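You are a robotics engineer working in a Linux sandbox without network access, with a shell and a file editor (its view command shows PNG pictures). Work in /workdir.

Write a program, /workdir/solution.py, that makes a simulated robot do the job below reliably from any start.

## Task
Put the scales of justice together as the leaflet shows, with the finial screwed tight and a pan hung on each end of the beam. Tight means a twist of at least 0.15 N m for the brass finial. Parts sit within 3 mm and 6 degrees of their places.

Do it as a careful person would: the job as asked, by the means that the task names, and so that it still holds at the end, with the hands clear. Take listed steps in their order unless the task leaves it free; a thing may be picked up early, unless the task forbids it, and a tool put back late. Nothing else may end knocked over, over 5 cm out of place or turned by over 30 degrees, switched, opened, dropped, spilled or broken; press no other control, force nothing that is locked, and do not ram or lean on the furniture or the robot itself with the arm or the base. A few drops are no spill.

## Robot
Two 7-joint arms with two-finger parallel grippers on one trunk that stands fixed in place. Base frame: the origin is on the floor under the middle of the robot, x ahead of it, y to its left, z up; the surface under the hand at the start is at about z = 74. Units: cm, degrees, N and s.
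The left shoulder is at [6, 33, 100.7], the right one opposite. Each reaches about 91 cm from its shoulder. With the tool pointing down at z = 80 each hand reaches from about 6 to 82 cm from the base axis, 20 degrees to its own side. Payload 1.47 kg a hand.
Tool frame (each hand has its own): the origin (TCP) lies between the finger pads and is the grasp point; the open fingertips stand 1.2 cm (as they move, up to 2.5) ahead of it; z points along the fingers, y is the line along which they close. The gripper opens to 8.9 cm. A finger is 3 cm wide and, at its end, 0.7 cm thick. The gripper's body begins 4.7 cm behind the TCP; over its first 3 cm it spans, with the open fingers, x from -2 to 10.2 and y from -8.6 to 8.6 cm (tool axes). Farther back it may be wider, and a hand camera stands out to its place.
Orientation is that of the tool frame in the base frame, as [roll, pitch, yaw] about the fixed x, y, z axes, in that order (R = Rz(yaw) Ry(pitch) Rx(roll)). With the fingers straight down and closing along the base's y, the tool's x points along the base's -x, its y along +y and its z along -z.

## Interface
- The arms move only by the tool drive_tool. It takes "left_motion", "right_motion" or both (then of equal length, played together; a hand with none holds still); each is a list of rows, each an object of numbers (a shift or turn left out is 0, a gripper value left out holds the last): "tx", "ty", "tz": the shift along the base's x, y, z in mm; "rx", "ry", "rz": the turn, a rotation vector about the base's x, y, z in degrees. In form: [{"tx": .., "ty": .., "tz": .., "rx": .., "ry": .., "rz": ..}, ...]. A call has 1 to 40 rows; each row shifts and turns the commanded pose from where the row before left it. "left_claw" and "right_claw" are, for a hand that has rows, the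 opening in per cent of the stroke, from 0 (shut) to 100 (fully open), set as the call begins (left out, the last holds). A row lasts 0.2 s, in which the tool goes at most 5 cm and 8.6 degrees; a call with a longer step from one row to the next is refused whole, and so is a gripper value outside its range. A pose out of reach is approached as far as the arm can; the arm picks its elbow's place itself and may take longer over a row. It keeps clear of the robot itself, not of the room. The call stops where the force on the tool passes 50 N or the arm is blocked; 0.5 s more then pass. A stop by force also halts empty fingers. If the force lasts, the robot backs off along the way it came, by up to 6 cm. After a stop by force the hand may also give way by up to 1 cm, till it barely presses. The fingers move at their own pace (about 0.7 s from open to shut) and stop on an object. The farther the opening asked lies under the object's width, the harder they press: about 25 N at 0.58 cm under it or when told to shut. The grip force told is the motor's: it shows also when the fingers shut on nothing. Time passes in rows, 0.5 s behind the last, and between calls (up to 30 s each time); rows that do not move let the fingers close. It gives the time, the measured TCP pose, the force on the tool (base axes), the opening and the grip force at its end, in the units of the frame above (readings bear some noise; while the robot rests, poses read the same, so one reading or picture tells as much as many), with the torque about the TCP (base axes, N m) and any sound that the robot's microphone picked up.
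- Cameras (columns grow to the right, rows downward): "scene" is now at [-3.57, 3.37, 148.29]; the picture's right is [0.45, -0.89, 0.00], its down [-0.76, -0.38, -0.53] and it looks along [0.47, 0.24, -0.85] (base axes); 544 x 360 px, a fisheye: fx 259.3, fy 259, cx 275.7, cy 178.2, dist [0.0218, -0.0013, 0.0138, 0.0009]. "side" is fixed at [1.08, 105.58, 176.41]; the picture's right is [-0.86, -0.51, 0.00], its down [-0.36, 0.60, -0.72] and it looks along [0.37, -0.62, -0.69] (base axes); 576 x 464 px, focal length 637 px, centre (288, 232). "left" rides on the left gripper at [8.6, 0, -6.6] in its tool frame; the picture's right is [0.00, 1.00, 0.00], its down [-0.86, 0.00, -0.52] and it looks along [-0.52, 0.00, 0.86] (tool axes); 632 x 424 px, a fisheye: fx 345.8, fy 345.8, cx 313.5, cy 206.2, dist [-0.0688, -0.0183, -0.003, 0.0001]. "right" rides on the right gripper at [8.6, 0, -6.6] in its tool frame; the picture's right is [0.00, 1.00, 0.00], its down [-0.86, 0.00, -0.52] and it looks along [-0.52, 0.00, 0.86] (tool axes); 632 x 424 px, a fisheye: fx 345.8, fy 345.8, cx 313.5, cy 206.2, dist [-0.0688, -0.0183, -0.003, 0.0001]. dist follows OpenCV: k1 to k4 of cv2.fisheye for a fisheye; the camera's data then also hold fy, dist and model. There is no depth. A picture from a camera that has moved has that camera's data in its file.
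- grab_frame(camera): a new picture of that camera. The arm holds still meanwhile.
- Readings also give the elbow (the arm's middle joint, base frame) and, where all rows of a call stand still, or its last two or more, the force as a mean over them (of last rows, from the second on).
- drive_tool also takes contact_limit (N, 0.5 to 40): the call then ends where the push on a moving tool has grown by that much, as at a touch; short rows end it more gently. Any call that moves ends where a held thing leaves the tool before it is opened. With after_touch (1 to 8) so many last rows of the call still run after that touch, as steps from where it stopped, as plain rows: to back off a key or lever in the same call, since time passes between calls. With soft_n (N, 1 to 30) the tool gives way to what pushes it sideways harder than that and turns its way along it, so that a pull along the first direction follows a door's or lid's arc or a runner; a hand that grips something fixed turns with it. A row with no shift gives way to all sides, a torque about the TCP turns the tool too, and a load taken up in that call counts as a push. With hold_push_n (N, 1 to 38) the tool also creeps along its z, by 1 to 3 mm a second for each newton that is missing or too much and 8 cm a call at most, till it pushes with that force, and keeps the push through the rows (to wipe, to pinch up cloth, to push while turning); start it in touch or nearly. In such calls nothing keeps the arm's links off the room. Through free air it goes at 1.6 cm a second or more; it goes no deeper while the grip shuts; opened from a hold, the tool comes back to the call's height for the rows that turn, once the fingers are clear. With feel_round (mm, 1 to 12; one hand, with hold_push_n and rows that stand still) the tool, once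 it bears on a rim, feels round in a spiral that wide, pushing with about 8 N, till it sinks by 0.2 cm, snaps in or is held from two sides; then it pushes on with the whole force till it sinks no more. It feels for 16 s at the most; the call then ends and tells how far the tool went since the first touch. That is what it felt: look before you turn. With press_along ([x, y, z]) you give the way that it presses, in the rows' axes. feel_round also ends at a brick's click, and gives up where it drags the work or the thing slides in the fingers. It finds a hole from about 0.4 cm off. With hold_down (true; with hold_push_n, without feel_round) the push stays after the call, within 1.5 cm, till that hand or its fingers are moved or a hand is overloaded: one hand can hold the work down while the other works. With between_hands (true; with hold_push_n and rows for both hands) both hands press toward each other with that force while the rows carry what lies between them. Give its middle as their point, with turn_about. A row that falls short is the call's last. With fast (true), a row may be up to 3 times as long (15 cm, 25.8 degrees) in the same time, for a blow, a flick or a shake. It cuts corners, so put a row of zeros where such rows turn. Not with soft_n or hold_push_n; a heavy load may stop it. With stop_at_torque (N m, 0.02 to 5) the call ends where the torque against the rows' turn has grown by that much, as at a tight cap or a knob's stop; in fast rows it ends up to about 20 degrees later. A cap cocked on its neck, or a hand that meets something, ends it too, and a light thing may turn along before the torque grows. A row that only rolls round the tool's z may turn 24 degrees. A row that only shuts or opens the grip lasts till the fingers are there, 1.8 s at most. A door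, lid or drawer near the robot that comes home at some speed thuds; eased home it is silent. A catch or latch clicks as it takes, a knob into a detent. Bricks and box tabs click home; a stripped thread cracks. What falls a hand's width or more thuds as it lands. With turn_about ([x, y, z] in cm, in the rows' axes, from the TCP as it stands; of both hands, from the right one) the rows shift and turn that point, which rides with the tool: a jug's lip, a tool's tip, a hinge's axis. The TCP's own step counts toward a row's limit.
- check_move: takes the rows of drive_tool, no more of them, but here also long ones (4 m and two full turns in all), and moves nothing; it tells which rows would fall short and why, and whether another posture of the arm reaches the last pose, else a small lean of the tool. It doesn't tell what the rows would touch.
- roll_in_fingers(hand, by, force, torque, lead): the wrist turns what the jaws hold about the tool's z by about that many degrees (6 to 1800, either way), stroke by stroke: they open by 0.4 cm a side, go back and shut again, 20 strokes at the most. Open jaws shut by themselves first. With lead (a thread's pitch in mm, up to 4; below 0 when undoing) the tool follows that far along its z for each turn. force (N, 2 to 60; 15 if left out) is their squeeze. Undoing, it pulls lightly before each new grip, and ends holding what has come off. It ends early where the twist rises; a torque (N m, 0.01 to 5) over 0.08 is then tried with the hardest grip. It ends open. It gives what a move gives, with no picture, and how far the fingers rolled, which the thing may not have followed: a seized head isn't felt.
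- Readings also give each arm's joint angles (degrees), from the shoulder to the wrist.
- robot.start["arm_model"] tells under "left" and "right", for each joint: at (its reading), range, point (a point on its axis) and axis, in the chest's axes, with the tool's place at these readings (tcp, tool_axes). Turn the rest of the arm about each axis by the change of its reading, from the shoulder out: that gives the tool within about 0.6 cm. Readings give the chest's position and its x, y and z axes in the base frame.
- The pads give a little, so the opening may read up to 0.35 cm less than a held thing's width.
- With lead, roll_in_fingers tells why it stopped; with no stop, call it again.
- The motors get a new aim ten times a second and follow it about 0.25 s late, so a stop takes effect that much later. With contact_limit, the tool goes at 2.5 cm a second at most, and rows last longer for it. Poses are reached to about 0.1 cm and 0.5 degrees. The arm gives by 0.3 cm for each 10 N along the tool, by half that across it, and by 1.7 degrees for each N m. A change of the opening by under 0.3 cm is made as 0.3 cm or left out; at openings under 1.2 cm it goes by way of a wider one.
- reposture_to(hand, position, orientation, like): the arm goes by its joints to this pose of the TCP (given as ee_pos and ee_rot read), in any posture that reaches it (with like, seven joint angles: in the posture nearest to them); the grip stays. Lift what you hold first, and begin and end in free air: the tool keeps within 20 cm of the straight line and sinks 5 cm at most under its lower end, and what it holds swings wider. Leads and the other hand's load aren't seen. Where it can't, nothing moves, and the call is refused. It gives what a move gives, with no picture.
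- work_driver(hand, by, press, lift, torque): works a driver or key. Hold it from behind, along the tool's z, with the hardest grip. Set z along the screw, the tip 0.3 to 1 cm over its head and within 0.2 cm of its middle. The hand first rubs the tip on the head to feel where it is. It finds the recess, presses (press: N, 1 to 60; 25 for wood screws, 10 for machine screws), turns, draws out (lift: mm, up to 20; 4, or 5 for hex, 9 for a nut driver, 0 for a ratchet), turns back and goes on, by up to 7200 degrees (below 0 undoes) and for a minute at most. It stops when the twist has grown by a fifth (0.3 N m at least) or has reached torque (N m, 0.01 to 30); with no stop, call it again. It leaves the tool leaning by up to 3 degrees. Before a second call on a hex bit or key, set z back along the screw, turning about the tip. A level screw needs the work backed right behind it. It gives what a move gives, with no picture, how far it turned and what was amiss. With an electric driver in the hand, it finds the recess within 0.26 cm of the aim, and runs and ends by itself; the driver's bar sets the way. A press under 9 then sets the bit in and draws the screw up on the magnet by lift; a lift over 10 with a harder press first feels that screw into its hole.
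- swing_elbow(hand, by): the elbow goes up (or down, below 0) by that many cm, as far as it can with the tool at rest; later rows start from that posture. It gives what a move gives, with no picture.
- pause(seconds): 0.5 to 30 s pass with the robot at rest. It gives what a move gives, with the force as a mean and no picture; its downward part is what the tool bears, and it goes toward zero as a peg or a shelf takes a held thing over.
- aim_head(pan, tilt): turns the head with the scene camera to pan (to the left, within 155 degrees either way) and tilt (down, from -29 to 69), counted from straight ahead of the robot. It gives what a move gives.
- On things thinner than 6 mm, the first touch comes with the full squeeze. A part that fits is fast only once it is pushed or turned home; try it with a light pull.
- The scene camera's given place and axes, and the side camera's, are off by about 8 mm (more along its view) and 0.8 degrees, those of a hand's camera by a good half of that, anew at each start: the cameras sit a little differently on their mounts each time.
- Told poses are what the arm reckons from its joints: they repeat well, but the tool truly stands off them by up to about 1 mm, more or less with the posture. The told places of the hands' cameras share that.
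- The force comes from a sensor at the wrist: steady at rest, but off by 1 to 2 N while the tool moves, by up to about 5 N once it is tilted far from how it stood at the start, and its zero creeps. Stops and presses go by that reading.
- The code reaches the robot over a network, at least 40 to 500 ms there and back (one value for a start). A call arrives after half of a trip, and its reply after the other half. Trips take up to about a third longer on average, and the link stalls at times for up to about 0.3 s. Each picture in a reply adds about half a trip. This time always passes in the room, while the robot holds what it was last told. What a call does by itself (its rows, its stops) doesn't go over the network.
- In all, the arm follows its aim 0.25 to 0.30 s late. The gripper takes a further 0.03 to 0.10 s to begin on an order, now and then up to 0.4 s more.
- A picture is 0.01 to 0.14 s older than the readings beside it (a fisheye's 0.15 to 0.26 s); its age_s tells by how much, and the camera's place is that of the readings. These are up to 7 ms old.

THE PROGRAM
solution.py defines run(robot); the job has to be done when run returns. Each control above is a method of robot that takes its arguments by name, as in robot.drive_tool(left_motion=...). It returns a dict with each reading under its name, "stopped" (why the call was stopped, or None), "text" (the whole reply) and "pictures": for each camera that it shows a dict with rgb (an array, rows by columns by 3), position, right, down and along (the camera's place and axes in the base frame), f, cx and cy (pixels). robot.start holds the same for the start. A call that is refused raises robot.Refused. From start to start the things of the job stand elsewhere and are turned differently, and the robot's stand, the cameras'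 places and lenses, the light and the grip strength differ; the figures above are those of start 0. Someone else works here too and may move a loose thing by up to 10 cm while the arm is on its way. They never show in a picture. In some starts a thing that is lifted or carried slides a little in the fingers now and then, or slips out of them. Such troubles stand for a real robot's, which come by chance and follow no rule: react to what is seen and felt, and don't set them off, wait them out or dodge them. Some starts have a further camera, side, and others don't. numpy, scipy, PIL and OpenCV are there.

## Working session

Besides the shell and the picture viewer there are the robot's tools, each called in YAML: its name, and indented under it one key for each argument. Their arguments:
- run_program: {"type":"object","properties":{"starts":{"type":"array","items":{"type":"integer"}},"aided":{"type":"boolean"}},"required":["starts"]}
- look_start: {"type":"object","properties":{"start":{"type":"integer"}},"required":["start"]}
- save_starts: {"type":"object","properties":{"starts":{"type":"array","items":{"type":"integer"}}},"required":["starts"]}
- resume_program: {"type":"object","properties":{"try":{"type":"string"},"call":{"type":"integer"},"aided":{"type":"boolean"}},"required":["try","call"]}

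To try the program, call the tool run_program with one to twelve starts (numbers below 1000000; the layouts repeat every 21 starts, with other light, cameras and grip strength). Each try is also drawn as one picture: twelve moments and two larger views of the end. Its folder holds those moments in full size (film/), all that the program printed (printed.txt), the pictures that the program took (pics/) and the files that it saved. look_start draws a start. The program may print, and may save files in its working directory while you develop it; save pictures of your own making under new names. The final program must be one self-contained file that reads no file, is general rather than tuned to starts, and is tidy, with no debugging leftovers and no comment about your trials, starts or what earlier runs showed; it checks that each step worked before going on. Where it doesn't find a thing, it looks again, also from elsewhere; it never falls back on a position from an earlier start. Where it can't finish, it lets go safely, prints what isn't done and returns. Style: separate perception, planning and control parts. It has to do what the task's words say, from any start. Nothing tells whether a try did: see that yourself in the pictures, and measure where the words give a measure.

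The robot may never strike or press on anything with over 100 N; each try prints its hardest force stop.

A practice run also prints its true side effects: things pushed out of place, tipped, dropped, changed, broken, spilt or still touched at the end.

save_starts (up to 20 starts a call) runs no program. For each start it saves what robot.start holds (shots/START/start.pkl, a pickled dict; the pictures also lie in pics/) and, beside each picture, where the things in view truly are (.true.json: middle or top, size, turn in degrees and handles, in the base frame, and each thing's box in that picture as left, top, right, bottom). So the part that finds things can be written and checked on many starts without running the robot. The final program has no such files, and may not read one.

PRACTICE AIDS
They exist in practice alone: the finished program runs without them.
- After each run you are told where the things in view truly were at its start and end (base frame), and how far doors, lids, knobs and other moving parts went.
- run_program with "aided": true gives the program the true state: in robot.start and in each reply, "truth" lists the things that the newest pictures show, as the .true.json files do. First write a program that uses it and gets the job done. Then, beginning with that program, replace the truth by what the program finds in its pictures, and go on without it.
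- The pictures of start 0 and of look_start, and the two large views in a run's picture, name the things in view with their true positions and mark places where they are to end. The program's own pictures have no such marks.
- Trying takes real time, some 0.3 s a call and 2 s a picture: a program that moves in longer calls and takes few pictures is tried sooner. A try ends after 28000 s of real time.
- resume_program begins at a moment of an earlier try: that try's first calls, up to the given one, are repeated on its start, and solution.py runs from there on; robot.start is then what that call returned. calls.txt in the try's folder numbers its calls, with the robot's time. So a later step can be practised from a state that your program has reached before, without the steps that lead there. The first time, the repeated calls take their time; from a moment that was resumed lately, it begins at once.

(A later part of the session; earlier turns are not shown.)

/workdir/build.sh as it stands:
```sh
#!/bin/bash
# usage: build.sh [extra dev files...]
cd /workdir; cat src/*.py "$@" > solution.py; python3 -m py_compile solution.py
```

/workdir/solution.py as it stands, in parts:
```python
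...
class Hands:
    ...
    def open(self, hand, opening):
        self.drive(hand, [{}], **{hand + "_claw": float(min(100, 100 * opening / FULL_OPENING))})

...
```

```bash
cd /workdir && grep -A14 "drag (.*plinth cost" runs/050_start33/out.txt | cut -c1-190; grep -v "^   #\|route (\|  view\|deviation\|_fitted\|locate_held" runs/050_start33/out.txt | cut -c1-170
```

```text
  drag (0.9s) plinth cost 6.3 left w2.55 tool [67.5  27.16 81.13] tilt 45 -> table [64.37 26.11 73.98] yaw 7.8 lean 0.0
   #26 t=661 drive {'left_motion': 1, 'left_claw': 44.4} -> p[58.02, 32.01, 103.05] r[179.7, -15.1, -89.6] F[0.1, 0.4, 0.9] T0.02 w3.93 J[-36, 10, 34, 97, 10, 76, -95] 
  route (0.1s) to [68.2  32.77 86.79]: 52
   #27 t=668 drive {'left_motion': 30} -> p[68.19, 32.76, 86.76] r[179.7, 45.3, 82.7] F[0.3, 0.7, 1.1] T0.01 w3.93 J[-21, 49, 11, 69, 34, 82, 59] 
  view 7 call 29
  _fitted (0.1s) plinth False [67.31 26.22 73.98] yaw 7.8 lean 0.0 fit 0.75 rise 0.00
   #30 t=671 drive {'left_motion': 1} -> p[68.01, 32.17, 86.07] r[179.8, 44.8, 82.9] F[0.4, 0.4, 1.1] T0.01 w3.93 J[-22, 49, 13, 71, 33, 80, 59] 
   #31 t=675 drive {'left_motion': 16, 'contact_limit': 6.0} -> p[67.5, 27.26, 81.1] r[179.9, 44.8, 82.9] F[0.2, 0.9, 0.9] T0.02 w3.93 J[-18, 50, 14, 78, 35, 70, 58] 
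   #32 t=676 drive {'left_motion': 1, 'left_claw': 0.0} -> p[67.47, 27.28, 81.11] r[-179.9, 44.8, 83.1] F[-1.8, 1.3, 2.3] T0.03 w2.55 J[-18, 50, 13, 78, 35, 71, 58] 
   #33 t=679 drive {'left_motion': 9} -> p[64.87, 27.19, 81.13] r[179.9, 44.6, 83.2] F[8.2, 0.0, 0.9] T0.14 w2.55 J[-19, 44, 14, 87, 36, 67, 55] 
   #34 t=680 drive {'left_motion': 1, 'left_claw': 44.4} -> p[64.87, 27.18, 81.14] r[179.9, 44.6, 83.3] F[0.4, 0.8, 0.9] T0.01 w3.93 J[-19, 44, 14, 87, 36, 67, 55] 
   #35 t=683 drive {'left_motion': 10} -> p[65.17, 32.75, 86.82] r[179.8, 45.0, 82.8] F[0.2, 0.7, 0.7] T0.02 w3.93 J[-23, 43, 12, 80, 34, 78, 56] 
  view 8 call 37
  _fitted (0.2s) plinth False [64.74 26.2  73.98] yaw 5.6 lean 0.0 fit 0.73 rise 0.00
  workable (0.3s) [64.74 26.2  73.98] yaw 5.6 lean 0.0 True
  survey (9.6s) plinth [67.37 26.11 73.98] yaw 7.8 lean 0.0; pan [77.08 19.64 77.48] yaw -159.9 lean 106.6; leaflet [86.    8.5  73.98] yaw 9.0 lean 0.0 cal [-0.15 -0.14 
  workable (0.3s) [67.37 26.11 73.98] yaw 7.8 lean 0.0 True
  choose (0.1s) None
  drag (10.5s) None
  workable (0.3s) [64.37 26.11 73.98] yaw 7.8 lean 0.0 True
  drag (0.9s) plinth cost 6.3 left w2.55 tool [67.5  27.16 81.13] tilt 45 -> table [64.37 26.11 73.98] yaw 7.8 lean 0.0
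  workable (0.3s) [64.74 26.2  73.98] yaw 5.6 lean 0.0 True
  choose (0.1s) None
  drag (0.5s) pan cost 1.3 left w6.75 tool [76.73 19.96 78.37] tilt 24 -> table [77.08 22.64 77.48] yaw -159.9 lean 106.6
  choose (6.6s) pan cost 11.6 left w2.20 tool [76.26 30.28 77.06] tilt 33 -> table [62.    0.   73.98] yaw 90.0 lean 0.0
the pan has shifted in the fingers
  choose (6.9s) pan cost 11.0 left w2.20 tool [60.68 -1.16 83.99] tilt 74 -> table [62.    0.   73.98] yaw 120.0 lean 0.0
  lower (2.3s) pan over 0.17
  choose (1.2s) pan cost 5.6 left w2.20 tool [61.57 -0.24 84.12] tilt 12 -> seat [73.21 26.88 81.43] yaw 4.6 lean 0.0
the pan has left the fingers
  survey (6.8s) plinth [64.77 26.07 73.98] yaw 7.1 lean 0.0; pan [62.4  -0.15 73.98] yaw 107.7 lean 0.0; leaflet [86.    8.5  73.98] yaw 9.0 lean 0.0 cal [-0.15 -0.14 -0.
  choose (1.3s) pan cost 5.6 left w2.20 tool [61.9  -0.31 84.12] tilt 12 -> seat [73.22 26.98 81.43] yaw 6.1 lean 0.0
  lower (3.0s) pan over 0.11
the pan sits 0.5 mm and 1.1 degrees from its place
the pan sits 1.8 mm and 1.5 degrees from its place
the pan sits 0.2 mm and 0.6 degrees from its place
The scales are put together.
```

```bash
cd /workdir && ./build.sh && (python mock.py "range(21)" > mk1.txt 2>&1; python mock.py "range(21)" "seed=7,drops=3,moves=2" > mk3.txt 2>&1) & cd /workdir; python mock.py "range(21)" "seed=1,drops=3,moves=2" > mk2.txt 2>&1; wait; cut -c1-200 mk1.txt
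```

```text
Still running in the background as job /tmp/bash_jobs.1000/215a9ded0ab3 (pid 6555).
```

```bash
cd /workdir; cut -c1-160 mk1.txt; for f in mk2.txt mk3.txt; do echo $f; grep -c "put together" $f; grep -v "put together" $f | cut -c1-900; grep -c "HITS\|SHORT" $f; done
```

```text
0 {} 27s picks 6 | The scales are put together.
1 {} 36s picks 6 | The scales are put together.
2 {} 28s picks 5 | The scales are put together.
3 {} 33s picks 6 | The scales are put together.
4 {} 31s picks 6 | The scales are put together.
5 {} 42s picks 6 | The scales are put together.
6 {} 33s picks 6 | The scales are put together.
7 {} 23s picks 6 | The scales are put together.
8 {} 30s picks 5 | The scales are put together.
9 {} 37s picks 6 | The scales are put together.
10 {} 27s picks 5 | The scales are put together.
11 {} 46s picks 7 | The scales are put together.
12 {} 26s picks 5 | The scales are put together.
13 {} 43s picks 7 | The scales are put together.
14 {} 37s picks 5 | The scales are put together.
15 {} 55s picks 6 | The scales are put together.
16 {} 38s picks 5 | The scales are put together.
17 {} 27s picks 5 | The scales are put together.
18 {} 30s picks 7 | The scales are put together.
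19 {} 37s picks 6 | The scales are put together.
20 {} 36s picks 7 | The scales are put together.
mk2.txt
20
6 {'seed': 1, 'drops': 3, 'moves': 2} 38s picks 5 | FALLS finial [87.7 12.3 75.2] lean 90 | the finial has left the fingers | FALLS column [55.9 21.8 79.5] lean 0 | the column has left the fingers | FALLS column [57.  25.2 79.5] lean 0 | the column has left the fingers | the finial seems out of reach and is looked for anew x5 | Not done: finial, tightening, pan, pan, inspection
2
mk3.txt
18
2
```

```bash
cd /workdir && sleep 200; grep "HITS\|SHORT" mk2.txt mk3.txt | cut -c1-1100; wc -l mk3.txt; grep -v "put together" mk3.txt | cut -c1-600
```

```text
mk2.txt:11 {'seed': 1, 'drops': 3, 'moves': 2} 66s picks 12 | MOVED column [47.1 36.9 79.5] | the column has moved | FALLS beam [ 66.6 -21.   74.7] lean 121 | the beam has left the fingers | HAND HITS -1.00 creep/straight | FALLS beam [48.1 -9.5 75. ] lean 90 | the beam has left the fingers | MOVED beam [58.6 -2.6 75.2] | the beam has moved | The scales are put together.
mk2.txt:15 {'seed': 1, 'drops': 3, 'moves': 2} 114s picks 12 | FALLS beam [77.9 -6.3 75.2] lean 0 | the beam has left the fingers | FALLS beam [61.1 -0.9 75.2] lean 0 | the beam has left the fingers | SHORT back_off straight [58.2 17.  95.8] [ -1.   2.  17. 142.  -7.  -9.   5.] 32.5 | MOVED pan [48.5 -5.1 78.3] | the pan has moved | FALLS pan [50.8  6.5 76.3] lean 107 | the pan has left the fingers | MOVED pan [63.  25.8 78.3] | the pan has moved | The scales are put together.
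mk3.txt:0 {'seed': 7, 'drops': 3, 'moves': 2} 40s picks 11 | MOVED column [74.3 39.6 79.5] | the column has moved | FALLS beam [72.6 11.3 74.7] lean 121 | the beam has left the fingers | MOVED beam [66.6  4.6 74.7] | the beam has moved | HAND HITS -1.00 creep/straight | FALLS beam [62.9  2.6 75.2] lean 0 | the beam has left the fingers | FALLS pan [53.7 14.7 78.3] lean 0 | the pan has left the fingers | The scales are put together.
mk3.txt:11 {'seed': 7, 'drops': 3, 'moves': 2} 79s picks 14 | MOVED beam [54.8 -4.4 75.2] | the beam has moved | FALLS finial [48.6 19.2 75.2] lean 90 | the finial has left the fingers | MOVED finial [56.1 24.2 75.2] | the finial has moved | HAND HITS -0.35 creep/straight | FALLS pan [56.  51.7 76.3] lean 107 | the pan has left the fingers | The scales are put together.
mk3.txt:20 {'seed': 7, 'drops': 3, 'moves': 2} 74s picks 13 | MOVED column [63.4 49.1 79.5] | the column has moved | FALLS column [69.9 37.2 75.8] lean 92 | the column has left the fingers | SHORT back_off straight [44.8 -6.8 84.3] [  13.   21.   31.  130. -172.   28.  163.] 32.1 | FALLS pan [47.9 16.1 76.3] lean 107 | the pan has left the fingers | MOVED pan [44.6 24.5 76.3] | the pan has moved | The scales are put together.
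21 mk3.txt
```

```bash
cd /workdir && ./build.sh && awk 'length>124' solution.py | wc -l && grep -c "development\|pickle\|open(.*'w'" solution.py; python -m pyflakes solution.py 2>/dev/null; cp solution.py solution_051.py; rm -rf src_051; cp -r src src_051; tail -3 solution.py; wc -l solution.py
```

```text
0
0

def run(robot):
    Job(robot).work()
2523 solution.py
```

run_program:
  starts: [135,136,137,138,139,140,141,142,143,144,145,146]

```text
start 135: the program ran to its end; ended at 632 s after 197 calls; force stops 0; side effects: none; picture: runs/051_start135/film.png
truly, at the start (base frame, cm): marble plinth middle [56.6, 5.9, 82.2], turned -1.0 degrees; reeded column middle [55.9, 17.3, 79.5], turned 136.0 degrees; balance beam middle [69.5, -7.7, 75.2], turned -81.0 degrees; hanging pan middle [48.5, 30.1, 78.3], turned 147.0 degrees; hanging pan middle [58.3, -15.9, 78.3], turned 143.0 degrees; brass finial middle [39.8, 24.6, 75.2], turned 14.0 degrees
truly, at the end (base frame, cm): marble plinth middle [56.6, 5.9, 82.2], turned -1.0 degrees; reeded column middle [56.7, 6.0, 82.5], turned 135.0 degrees; balance beam middle [56.7, 6.0, 89.2], turned -1.0 degrees; hanging pan middle [65.2, 5.7, 85.8], turned 0.0 degrees; hanging pan middle [48.1, 6.1, 85.8], turned 179.0 degrees; brass finial middle [56.6, 5.9, 90.9], turned 110.0 degrees
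the column sits 1.3 mm and 0.4 degrees from its place
the fingers closed to 0.0 cm where the beam should be
the beam sits 0.5 mm and 0.2 degrees from its place
the finial sits 0.3 mm and 0.0 degrees from its place
the finial is home and bears a twist of over 0.15 N m
the pan sits 2.3 mm and 0.5 degrees from its place
the pan sits 0.6 mm and 1.6 degrees from its place
the pan sits 1.4 mm and 0.6 degrees from its place
the pan sits 1.3 mm and 0.5 degrees from its place
The scales are put together.

start 136: the program ran to its end; ended at 866 s after 304 calls; force stops 0; side effects: none; picture: runs/051_start136/film.png
truly, at the start (base frame, cm): marble plinth middle [66.7, 11.3, 82.2], turned 93.0 degrees; reeded column middle [61.9, -13.9, 79.5], turned -134.0 degrees; balance beam middle [73.3, -11.7, 75.2], turned -101.0 degrees; hanging pan middle [66.6, 37.2, 78.3], turned -84.0 degrees; hanging pan middle [60.0, -23.4, 78.3], turned -54.0 degrees; brass finial middle [61.6, 23.7, 75.2], turned 106.0 degrees
truly, at the end (base frame, cm): marble plinth middle [66.7, 11.3, 82.2], turned 93.0 degrees; reeded column middle [66.6, 11.3, 82.5], turned 25.0 degrees; balance beam middle [66.7, 11.3, 89.2], turned -87.0 degrees; hanging pan middle [66.3, 19.7, 85.8], turned -88.0 degrees; hanging pan middle [67.0, 2.8, 85.8], turned -88.0 degrees; brass finial middle [66.7, 11.3, 90.9], turned -140.0 degrees
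the column has left the fingers
the column has left the fingers
the column sits 1.2 mm and 0.3 degrees from its place
the beam sits 0.7 mm and 0.4 degrees from its place
the finial sits 0.4 mm and 0.2 degrees from its place
the finial is home and bears a twist of over 0.15 N m
the pan has left the fingers
the pan sits 2.1 mm and 0.8 degrees from its place
the pan has left the fingers
the pan sits 2.7 mm and 0.5 degrees from its place
the pan sits 1.0 mm and 1.2 degrees from its place
the pan sits 0.9 mm and 0.4 degrees from its place
The scales are put together.

start 137: the program ran to its end; ended at 657 s after 212 calls; force stops 0; side effects: none; picture: runs/051_start137/film.png
truly, at the start (base frame, cm): marble plinth middle [64.3, 18.4, 82.2], turned 158.0 degrees; reeded column middle [43.7, 28.6, 79.5], turned 103.0 degrees; balance beam middle [63.5, -17.8, 75.2], turned -148.0 degrees; hanging pan middle [73.5, 30.8, 78.3], turned 97.0 degrees; hanging pan middle [79.2, 4.1, 78.3], turned -95.0 degrees; brass finial middle [73.1, 42.7, 75.2], turned 90.0 degrees
truly, at the end (base frame, cm): marble plinth middle [64.3, 18.4, 82.2], turned 158.0 degrees; reeded column middle [64.3, 18.4, 82.5], turned 91.0 degrees; balance beam middle [64.3, 18.4, 89.2], turned 158.0 degrees; hanging pan middle [56.5, 21.5, 85.8], turned 158.0 degrees; hanging pan middle [72.1, 15.2, 85.8], turned -22.0 degrees; brass finial middle [64.3, 18.4, 90.9], turned 137.0 degrees
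the column sits 0.7 mm and 0.3 degrees from its place
the beam sits 0.8 mm and 0.2 degrees from its place
the finial sits 0.3 mm and 0.4 degrees from its place
the finial is home and bears a twist of over 0.15 N m
the pan sits 3.0 mm and 0.4 degrees from its place
the pan sits 0.3 mm and 0.7 degrees from its place
the pan sits 1.3 mm and 0.7 degrees from its place
the pan sits 0.3 mm and 0.7 degrees from its place
The scales are put together.

start 138: the program ran to its end; ended at 652 s after 222 calls; force stops 0; side effects: none; picture: runs/051_start138/film.png
truly, at the start (base frame, cm): marble plinth middle [67.3, 26.1, 82.2], turned 8.0 degrees; reeded column middle [56.6, 9.2, 79.5], turned -103.0 degrees; balance beam middle [70.1, 12.4, 75.2], turned -7.0 degrees; hanging pan middle [70.5, 51.1, 78.3], turned 138.0 degrees; hanging pan middle [62.2, -8.1, 78.3], turned 46.0 degrees; brass finial middle [47.2, 18.1, 75.2], turned 80.0 degrees
truly, at the end (base frame, cm): marble plinth middle [67.3, 26.1, 82.2], turned 8.0 degrees; reeded column middle [67.3, 26.0, 82.5], turned -105.0 degrees; balance beam middle [67.3, 26.1, 89.2], turned 8.0 degrees; hanging pan middle [58.9, 24.8, 85.8], turned 9.0 degrees; hanging pan middle [75.8, 27.2, 85.8], turned 9.0 degrees; brass finial middle [67.3, 26.1, 90.9], turned 149.0 degrees
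the column sits 0.5 mm and 0.3 degrees from its place
the beam sits 0.1 mm and 0.4 degrees from its place
the finial sits 0.2 mm and 0.2 degrees from its place
the finial is home and bears a twist of over 0.15 N m
the pan sits 1.4 mm and 0.1 degrees from its place
the fingers closed to 0.0 cm where the pan should be
the pan has left the fingers
the pan sits 0.6 mm and 0.5 degrees from its place
the pan sits 2.2 mm and 1.0 degrees from its place
the pan sits 1.0 mm and 0.7 degrees from its place
The scales are put together.

start 139: the program ran to its end; ended at 1077 s after 353 calls; force stops 0; side effects: none; picture: runs/051_start139/film.png
truly, at the start (base frame, cm): marble plinth middle [63.7, 10.7, 82.2], turned -162.0 degrees; reeded column middle [50.7, 13.2, 79.5], turned 100.0 degrees; balance beam middle [81.6, -3.5, 75.2], turned 96.0 degrees; hanging pan middle [75.4, 28.4, 78.3], turned 56.0 degrees; hanging pan middle [57.1, -5.9, 78.3], turned -129.0 degrees; brass finial middle [61.6, 29.0, 75.2], turned -58.0 degrees
truly, at the end (base frame, cm): marble plinth middle [63.7, 10.7, 82.2], turned -162.0 degrees; reeded column middle [63.5, 10.7, 82.5], turned 130.0 degrees; balance beam middle [63.6, 10.7, 89.2], turned 18.0 degrees; hanging pan middle [55.5, 8.1, 85.8], turned 20.0 degrees; hanging pan middle [71.6, 13.3, 85.8], turned -161.0 degrees; brass finial middle [63.7, 10.7, 90.9], turned -100.0 degrees
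the column sits 1.3 mm and 0.4 degrees from its place
the beam is not where it was
the beam sits 0.6 mm and 0.1 degrees from its place
the finial has left the fingers
the finial has left the fingers
the finial has left the fingers
the finial has left the fingers
the finial sits 0.2 mm and 0.3 degrees from its place
the finial is home and bears a twist of over 0.15 N m
the pan sits 0.6 mm and 1.0 degrees from its place
the pan sits 1.3 mm and 1.9 degrees from its place
the pan sits 1.4 mm and 1.7 degrees from its place
the pan sits 0.6 mm and 1.5 degrees from its place
The scales are put together.

start 140: the program ran to its end; ended at 901 s after 308 calls; force stops 0; side effects: none; picture: runs/051_start140/film.png
truly, at the start (base frame, cm): marble plinth middle [53.5, 11.9, 82.2], turned 136.0 degrees; reeded column middle [72.9, 25.7, 79.5], turned -65.0 degrees; balance beam middle [53.7, -18.7, 75.2], turned 141.0 degrees; hanging pan middle [75.6, 8.9, 78.3], turned 81.0 degrees; hanging pan middle [68.8, -1.0, 78.3], turned 113.0 degrees; brass finial middle [62.8, 24.1, 75.2], turned 156.0 degrees; leaflet middle [94.2, 11.3, 87.3], turned -87.0 degrees
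truly, at the end (base frame, cm): marble plinth middle [53.5, 11.9, 82.2], turned 136.0 degrees; reeded column middle [53.5, 12.0, 82.5], turned -112.0 degrees; balance beam middle [53.5, 11.9, 89.2], turned 136.0 degrees; hanging pan middle [59.5, 5.9, 85.8], turned 136.0 degrees; hanging pan middle [47.4, 17.8, 85.8], turned 136.0 degrees; brass finial middle [53.5, 11.9, 90.9], turned -150.0 degrees
the column sits 0.3 mm and 0.2 degrees from its place
the beam sits 1.0 mm and 0.2 degrees from its place
the finial sits 0.5 mm and 0.1 degrees from its place
the finial is home and bears a twist of over 0.15 N m
the fingers closed to 0.0 cm where the pan should be
the pan has left the fingers
the pan sits 1.0 mm and 0.1 degrees from its place
the pan has left the fingers
the pan sits 0.6 mm and 0.1 degrees from its place
the pan sits 0.5 mm and 0.2 degrees from its place
the pan sits 0.6 mm and 0.3 degrees from its place
The scales are put together.

start 141: the program ran to its end; ended at 743 s after 218 calls; force stops 0; side effects: none; picture: runs/051_start141/film.png
truly, at the start (base frame, cm): marble plinth middle [69.3, 12.2, 82.2], turned 162.0 degrees; reeded column middle [71.0, 24.1, 79.5], turned -61.0 degrees; balance beam middle [77.9, -5.5, 75.2], turned 85.0 degrees; hanging pan middle [54.0, 25.7, 78.3], turned 164.0 degrees; hanging pan middle [57.1, -7.7, 78.3], turned 79.0 degrees; brass finial middle [58.1, 6.1, 75.2], turned -75.0 degrees
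truly, at the end (base frame, cm): marble plinth middle [69.4, 12.2, 82.2], turned 137.0 degrees; reeded column middle [69.5, 12.3, 82.5], turned -112.0 degrees; balance beam middle [69.4, 12.3, 89.2], turned -43.0 degrees; hanging pan middle [75.6, 6.4, 85.8], turned 136.0 degrees; hanging pan middle [63.2, 18.0, 85.8], turned 137.0 degrees; brass finial middle [69.4, 12.2, 90.9], turned 174.0 degrees
the column sits 0.3 mm and 0.2 degrees from its place
the fingers closed to 0.0 cm where the beam should be
the beam sits 0.7 mm and 0.3 degrees from its place
the finial sits 0.2 mm and 0.2 degrees from its place
the finial is home and bears a twist of over 0.15 N m
the pan sits 0.3 mm and 0.5 degrees from its place
the pan sits 0.6 mm and 0.3 degrees from its place
the pan sits 0.2 mm and 0.3 degrees from its place
the pan sits 1.5 mm and 1.3 degrees from its place
The scales are put together.

start 142: the program ran to its end; ended at 555 s after 172 calls; force stops 0; side effects: none; picture: runs/051_start142/film.png
truly, at the start (base frame, cm): marble plinth middle [53.8, -8.2, 82.2], turned 80.0 degrees; reeded column middle [66.1, 29.8, 79.5], turned 146.0 degrees; balance beam middle [70.7, -7.2, 75.2], turned 120.0 degrees; hanging pan middle [47.3, 20.3, 78.3], turned -180.0 degrees; hanging pan middle [52.8, -24.6, 78.3], turned 53.0 degrees; brass finial middle [67.0, 11.9, 75.2], turned 149.0 degrees
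truly, at the end (base frame, cm): marble plinth middle [53.6, -8.1, 82.2], turned 78.0 degrees; reeded column middle [53.7, -8.1, 82.5], turned -138.0 degrees; balance beam middle [53.6, -8.1, 89.2], turned -101.0 degrees; hanging pan middle [55.3, 0.3, 85.8], turned -102.0 degrees; hanging pan middle [52.1, -16.4, 85.8], turned 79.0 degrees; brass finial middle [53.6, -8.1, 90.9], turned 62.0 degrees
the column sits 2.7 mm and 0.3 degrees from its place
the beam sits 0.5 mm and 0.2 degrees from its place
the finial sits 0.7 mm and 0.1 degrees from its place
the finial is home and bears a twist of over 0.15 N m
the pan sits 2.0 mm and 0.5 degrees from its place
the pan sits 1.5 mm and 0.7 degrees from its place
the pan sits 1.9 mm and 0.3 degrees from its place
the pan sits 1.2 mm and 0.9 degrees from its place
The scales are put together.

start 143: the program ran to its end; ended at 1279 s after 428 calls; force stops 0; side effects: none; picture: runs/051_start143/film.png
truly, at the start (base frame, cm): marble plinth middle [65.3, 30.8, 82.2], turned 110.0 degrees; reeded column middle [53.5, 38.1, 79.5], turned 92.0 degrees; balance beam middle [53.3, -13.8, 75.2], turned 14.0 degrees; hanging pan middle [64.6, 46.3, 78.3], turned 94.0 degrees; hanging pan middle [68.8, 8.6, 78.3], turned -1.0 degrees; brass finial middle [55.5, 46.1, 75.2], turned -151.0 degrees
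truly, at the end (base frame, cm): marble plinth middle [68.1, 28.4, 82.2], turned 114.0 degrees; reeded column middle [68.2, 28.4, 82.5], turned 42.0 degrees; balance beam middle [68.1, 28.3, 89.2], turned -62.0 degrees; hanging pan middle [64.1, 35.9, 85.8], turned 117.0 degrees; hanging pan middle [72.1, 20.8, 85.8], turned -62.0 degrees; brass finial middle [68.1, 28.4, 90.9], turned 88.0 degrees
the column sits 0.5 mm and 0.3 degrees from its place
the beam sits 1.0 mm and 0.2 degrees from its place
the finial has left the fingers
the finial has left the fingers
the finial has left the fingers
the finial sits 0.1 mm and 0.1 degrees from its place
the finial is home and bears a twist of over 0.15 N m
the pan has left the fingers
the pan sits 0.8 mm and 0.8 degrees from its place
the fingers closed to 0.0 cm where the pan should be
the pan has left the fingers
the pan has shifted in the fingers
the pan sits 2.3 mm and 2.1 degrees from its place
the pan sits 0.8 mm and 0.8 degrees from its place
the pan sits 1.0 mm and 0.4 degrees from its place
The scales are put together.

start 144: the program ran to its end; ended at 637 s after 203 calls; force stops 0; side effects: none; picture: runs/051_start144/film.png
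truly, at the start (base frame, cm): marble plinth middle [68.5, 5.4, 82.2], turned -9.0 degrees; reeded column middle [67.9, 33.0, 79.5], turned 103.0 degrees; balance beam middle [75.1, -11.7, 75.2], turned 108.0 degrees; hanging pan middle [73.2, 22.6, 78.3], turned -8.0 degrees; hanging pan middle [61.0, -25.1, 78.3], turned 92.0 degrees; brass finial middle [53.2, 13.0, 75.2], turned 128.0 degrees
truly, at the end (base frame, cm): marble plinth middle [62.6, 5.3, 82.2], turned -9.0 degrees; reeded column middle [62.5, 5.3, 82.5], turned 96.0 degrees; balance beam middle [62.6, 5.3, 89.2], turned 171.0 degrees; hanging pan middle [71.0, 3.9, 85.8], turned -12.0 degrees; hanging pan middle [54.2, 6.6, 85.8], turned 171.0 degrees; brass finial middle [62.6, 5.3, 90.9], turned 175.0 degrees
the column sits 1.1 mm and 0.2 degrees from its place
the beam sits 0.2 mm and 0.1 degrees from its place
the finial sits 0.6 mm and 0.1 degrees from its place
the finial is home and bears a twist of over 0.15 N m
the pan sits 1.7 mm and 0.1 degrees from its place
the pan sits 2.9 mm and 2.0 degrees from its place
the pan sits 1.9 mm and 0.5 degrees from its place
the pan sits 1.3 mm and 2.7 degrees from its place
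The scales are put together.

start 145: the program ran to its end; ended at 2067 s after 700 calls; force stops 0; side effects: none; picture: runs/051_start145/film.png
truly, at the start (base frame, cm): marble plinth middle [35.9, 19.9, 82.2], turned -39.0 degrees; reeded column middle [56.1, 10.9, 79.5], turned -52.0 degrees; balance beam middle [47.4, -1.0, 75.2], turned 146.0 degrees; hanging pan middle [67.7, 23.6, 78.3], turned -83.0 degrees; hanging pan middle [69.6, -26.0, 78.3], turned -167.0 degrees; brass finial middle [48.2, 11.9, 75.2], turned -165.0 degrees
truly, at the end (base frame, cm): marble plinth middle [36.0, 19.5, 82.2], turned -41.0 degrees; reeded column middle [35.9, 19.5, 82.5], turned -109.0 degrees; balance beam middle [35.9, 19.5, 89.2], turned 139.0 degrees; hanging pan middle [42.3, 14.0, 85.8], turned -40.0 degrees; hanging pan middle [29.5, 25.0, 85.8], turned -41.0 degrees; brass finial middle [36.0, 19.5, 90.9], turned 100.0 degrees
the column sits 0.4 mm and 0.1 degrees from its place
the beam has left the fingers
the beam is not where it was
the beam is not where it was
the beam has left the fingers
the beam sits 0.9 mm and 0.0 degrees from its place
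the finial has left the fingers
the finial has left the fingers
the finial has left the fingers
the finial has left the fingers
the finial has left the fingers
the finial has left the fingers
the finial sits 0.5 mm and 0.1 degrees from its place
the finial is home and bears a twist of over 0.15 N m
the pan sits 1.0 mm and 2.3 degrees from its place
the pan sits 0.8 mm and 1.1 degrees from its place
the pan sits 1.5 mm and 0.9 degrees from its place
the pan sits 0.9 mm and 0.9 degrees from its place
The scales are put together.

start 146: the program ran to its end; ended at 631 s after 207 calls; force stops 0; side effects: none; picture: runs/051_start146/film.png
truly, at the start (base frame, cm): marble plinth middle [64.3, 14.3, 82.2], turned 17.0 degrees; reeded column middle [56.4, 43.5, 79.5], turned 65.0 degrees; balance beam middle [45.4, 7.7, 75.2], turned -178.0 degrees; hanging pan middle [65.3, 33.3, 78.3], turned -74.0 degrees; hanging pan middle [70.1, -15.0, 78.3], turned -60.0 degrees; brass finial middle [63.9, 43.3, 75.2], turned -55.0 degrees
truly, at the end (base frame, cm): marble plinth middle [64.3, 14.3, 82.2], turned 17.0 degrees; reeded column middle [64.3, 14.3, 82.5], turned 83.0 degrees; balance beam middle [64.3, 14.3, 89.2], turned -164.0 degrees; hanging pan middle [56.2, 11.9, 85.8], turned -164.0 degrees; hanging pan middle [72.4, 16.7, 85.8], turned -163.0 degrees; brass finial middle [64.3, 14.3, 90.9], turned 38.0 degrees
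the column sits 2.6 mm and 0.5 degrees from its place
the beam sits 0.9 mm and 0.3 degrees from its place
the fingers closed to 0.0 cm where the finial should be
the finial sits 0.8 mm and 0.2 degrees from its place
the finial is home and bears a twist of over 0.15 N m
the pan sits 0.4 mm and 1.9 degrees from its place
the pan sits 1.1 mm and 0.5 degrees from its place
the pan sits 2.0 mm and 1.4 degrees from its place
the pan sits 0.7 mm and 0.4 degrees from its place
The scales are put together.
```

```bash
cd /workdir && for s in 135 140 146; do cmp solution.py runs/051_start$s/solution.py && echo same as $s; done; grep -n "truth\|pickle\|^import\|^from" solution.py; python - <<'E'
import numpy as np
# true end states as told by the run: plinth, column, beam, pan, pan, finial (x, y, z, turn)
D={135:[(56.6,5.9,82.2,-1),(56.7,6.0,82.5,0),(56.7,6.0,89.2,-1),(65.2,5.7,85.8,0),(48.1,6.1,85.8,179),(56.6,5.9,90.9,0)],
136:[(66.7,11.3,82.2,93),(66.6,11.3,82.5,0),(66.7,11.3,89.2,-87),(66.3,19.7,85.8,-88),(67.0,2.8,85.8,-88),(66.7,11.3,90.9,0)],
137:[(64.3,18.4,82.2,158),(64.3,18.4,82.5,0),(64.3,18.4,89.2,158),(56.5,21.5,85.8,158),(72.1,15.2,85.8,-22),(64.3,18.4,90.9,0)],
138:[(67.3,26.1,82.2,8),(67.3,26.0,82.5,0),(67.3,26.1,89.2,8),(58.9,24.8,85.8,9),(75.8,27.2,85.8,9),(67.3,26.1,90.9,0)],
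139:[(63.7,10.7,82.2,-162),(63.5,10.7,82.5,0),(63.6,10.7,89.2,18),(55.5,8.1,85.8,20),(71.6,13.3,85.8,-161),(63.7,10.7,90.9,0)],
140:[(53.5,11.9,82.2,136),(53.5,12.0,82.5,0),(53.5,11.9,89.2,136),(59.5,5.9,85.8,136),(47.4,17.8,85.8,136),(53.5,11.9,90.9,0)],
141:[(69.4,12.2,82.2,137),(69.5,12.3,82.5,0),(69.4,12.3,89.2,-43),(75.6,6.4,85.8,136),(63.2,18.0,85.8,137),(69.4,12.2,90.9,0)],
142:[(53.6,-8.1,82.2,78),(53.7,-8.1,82.5,0),(53.6,-8.1,89.2,-101),(55.3,0.3,85.8,-102),(52.1,-16.4,85.8,79),(53.6,-8.1,90.9,0)],
143:[(68.1,28.4,82.2,114),(68.2,28.4,82.5,0),(68.1,28.3,89.2,-62),(64.1,35.9,85.8,117),(72.1,20.8,85.8,-62),(68.1,28.4,90.9,0)],
144:[(62.6,5.3,82.2,-9),(62.5,5.3,82.5,0),(62.6,5.3,89.2,171),(71.0,3.9,85.8,-12),(54.2,6.6,85.8,171),(62.6,5.3,90.9,0)],
145:[(36.0,19.5,82.2,-41),(35.9,19.5,82.5,0),(35.9,19.5,89.2,139),(42.3,14.0,85.8,-40),(29.5,25.0,85.8,-41),(36.0,19.5,90.9,0)],
146:[(64.3,14.3,82.2,17),(64.3,14.3,82.5,0),(64.3,14.3,89.2,-164),(56.2,11.9,85.8,-164),(72.4,16.7,85.8,-163),(64.3,14.3,90.9,0)]}
w=lambda a:abs((a+90)%180-90)
def off(p,ref):
    d=8.5*np.array([np.cos(np.radians(ref[3])),np.sin(np.radians(ref[3]))])
    return 10*min(np.linalg.norm(p[:2]-ref[:2]-s*d) for s in(1,-1))
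for n,r in D.items():
    P,C,B,A1,A2,F=map(np.array,r)
    print(n,'axis mm',[round(float(10*np.linalg.norm((q-P)[:2])),1) for q in(C,B,F)],'beam deg',w(B[3]-P[3]),'| pans vs beam mm %.1f deg %.0f | pans vs plinth mm %.1f'%(max(off(A1,B),off(A2,B)),max(w(A1[3]-B[3]),w(A2[3]-B[3])),max(off(A1,P),off(A2,P))))
E
echo slips; grep -c "has left the fingers" runs/051_*/printed.txt; echo empty; grep -c "fingers closed" runs/051_*/printed.txt | grep -v ":0"
```

```text
same as 135
same as 140
same as 146
8:from collections import Counter, namedtuple
10:import cv2
11:import numpy as np
12:from scipy.ndimage import map_coordinates, uniform_filter
13:from scipy.sparse.csgraph import dijkstra
14:from scipy.spatial import cKDTree
15:from scipy.spatial.transform import Rotation
135 axis mm [1.4, 1.4, 0.0] beam deg 0.0 | pans vs beam mm 1.5 deg 1 | pans vs plinth mm 1.1
136 axis mm [1.0, 0.0, 0.0] beam deg 0.0 | pans vs beam mm 1.5 deg 1 | pans vs plinth mm 1.5
137 axis mm [0.0, 0.0, 0.0] beam deg 0.0 | pans vs beam mm 1.2 deg 0 | pans vs plinth mm 1.2
138 axis mm [1.0, 0.0, 0.0] beam deg 0.0 | pans vs beam mm 1.2 deg 1 | pans vs plinth mm 1.2
139 axis mm [2.0, 1.0, 0.0] beam deg 0.0 | pans vs beam mm 0.9 deg 2 | pans vs plinth mm 1.9
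140 axis mm [1.0, 0.0, 0.0] beam deg 0.0 | pans vs beam mm 1.5 deg 0 | pans vs plinth mm 1.5
141 axis mm [1.4, 1.0, 0.0] beam deg 0.0 | pans vs beam mm 1.0 deg 1 | pans vs plinth mm 0.2
142 axis mm [1.0, 0.0, 0.0] beam deg 1.0 | pans vs beam mm 1.3 deg 1 | pans vs plinth mm 2.7
143 axis mm [1.0, 1.0, 0.0] beam deg 4.0 | pans vs beam mm 1.0 deg 1 | pans vs plinth mm 6.0
144 axis mm [1.0, 0.0, 0.0] beam deg 0.0 | pans vs beam mm 0.7 deg 3 | pans vs plinth mm 0.7
145 axis mm [1.0, 1.0, 0.0] beam deg 0.0 | pans vs beam mm 0.8 deg 1 | pans vs plinth mm 1.4
146 axis mm [0.0, 0.0, 0.0] beam deg 1.0 | pans vs beam mm 0.9 deg 1 | pans vs plinth mm 0.9
slips
runs/051_start135/printed.txt:0
runs/051_start136/printed.txt:4
runs/051_start137/printed.txt:0
runs/051_start138/printed.txt:1
runs/051_start139/printed.txt:4
runs/051_start140/printed.txt:2
runs/051_start141/printed.txt:0
runs/051_start142/printed.txt:0
runs/051_start143/printed.txt:5
runs/051_start144/printed.txt:0
runs/051_start145/printed.txt:8
runs/051_start146/printed.txt:0
empty
runs/051_start135/printed.txt:1
runs/051_start138/printed.txt:1
runs/051_start140/printed.txt:1
runs/051_start141/printed.txt:1
runs/051_start143/printed.txt:1
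runs/051_start146/printed.txt:1
```

View /workdir/runs/051_start143/film.png

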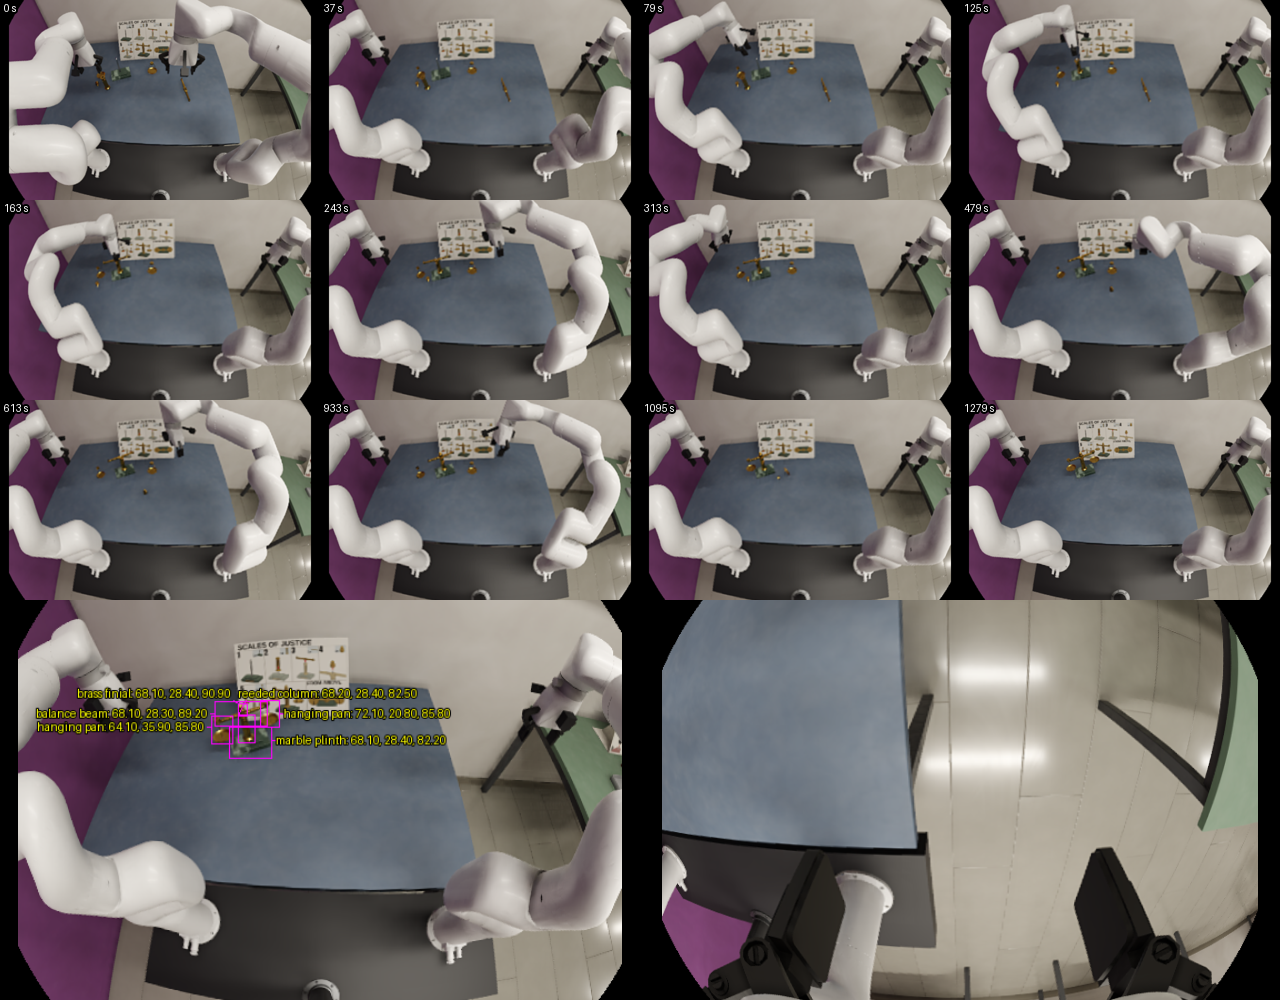

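View /workdir/runs/051_start145/film.png

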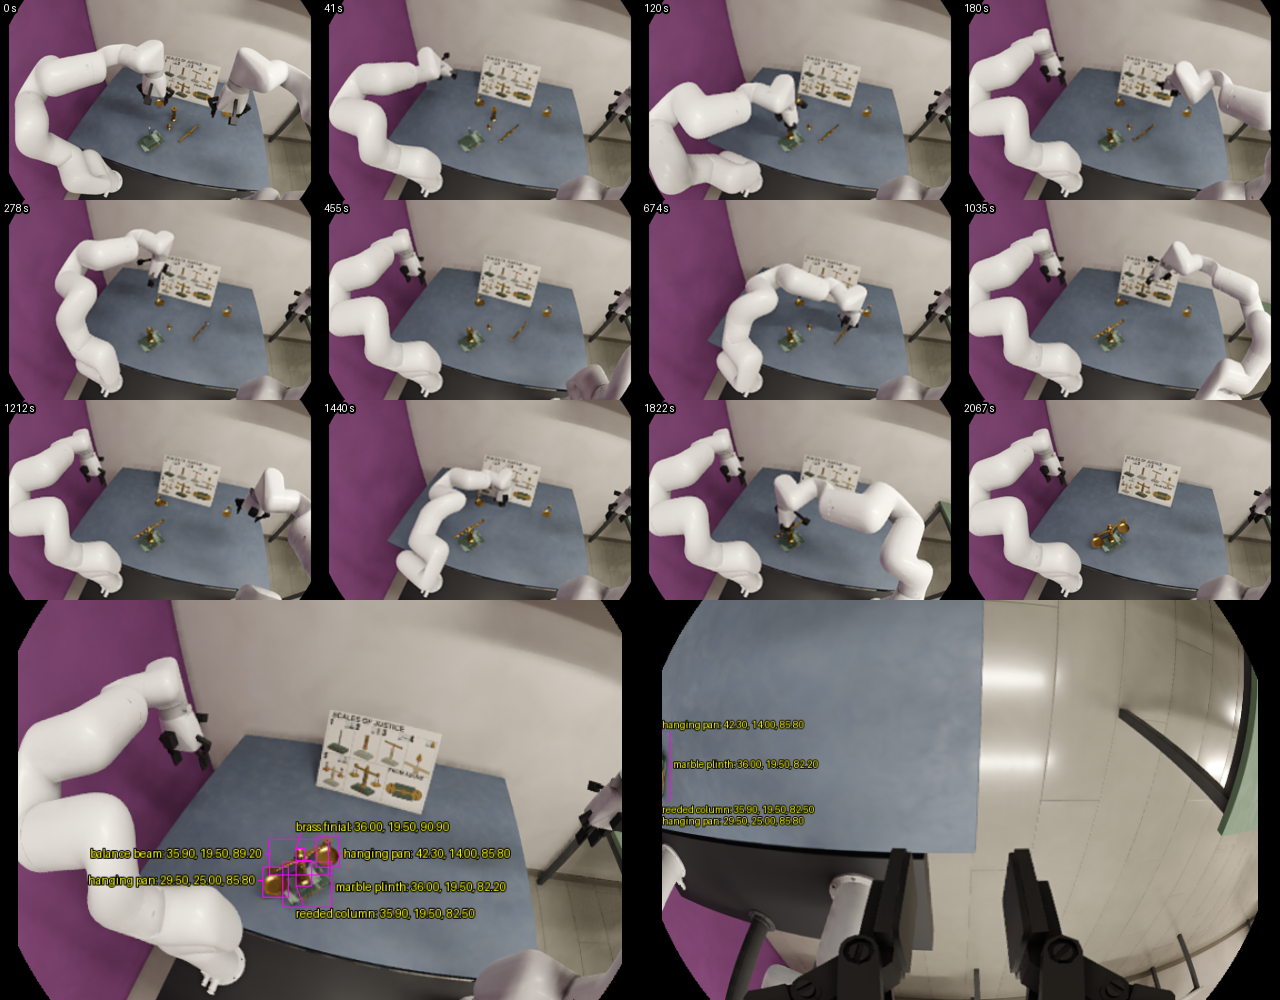

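```bash
cd /workdir && cmp solution.py solution_051.py && echo "identical to solution_051.py" && python3 -m py_compile solution.py && echo compiles && wc -l solution.py && echo "--- suspicious words:" && grep -n -i -E "truth|pickle|open\(|imwrite|\.save\(|debug|TODO|start [0-9]+|run [0-9]+|trial" solution.py; echo "--- imports:"; grep -n -E "^(import|from) " solution.py; ls -dt */ | head -8
```

```text
identical to solution_051.py
compiles
2523 solution.py
--- suspicious words:
1861:    def open(self, hand, opening):
1878:        self.open(hand, 0)
1963:            self.hands.open(hand, opening)
2098:        self.hands.open(self.hand, 0)
2109:        self.hands.open(self.hand, opening)
--- imports:
8:from collections import Counter, namedtuple
10:import cv2
11:import numpy as np
12:from scipy.ndimage import map_coordinates, uniform_filter
13:from scipy.sparse.csgraph import dijkstra
14:from scipy.spatial import cKDTree
15:from scipy.spatial.transform import Rotation
__pycache__/
runs/
src_051/
src_044/
src_040/
src_035/
src/
src_031/
```

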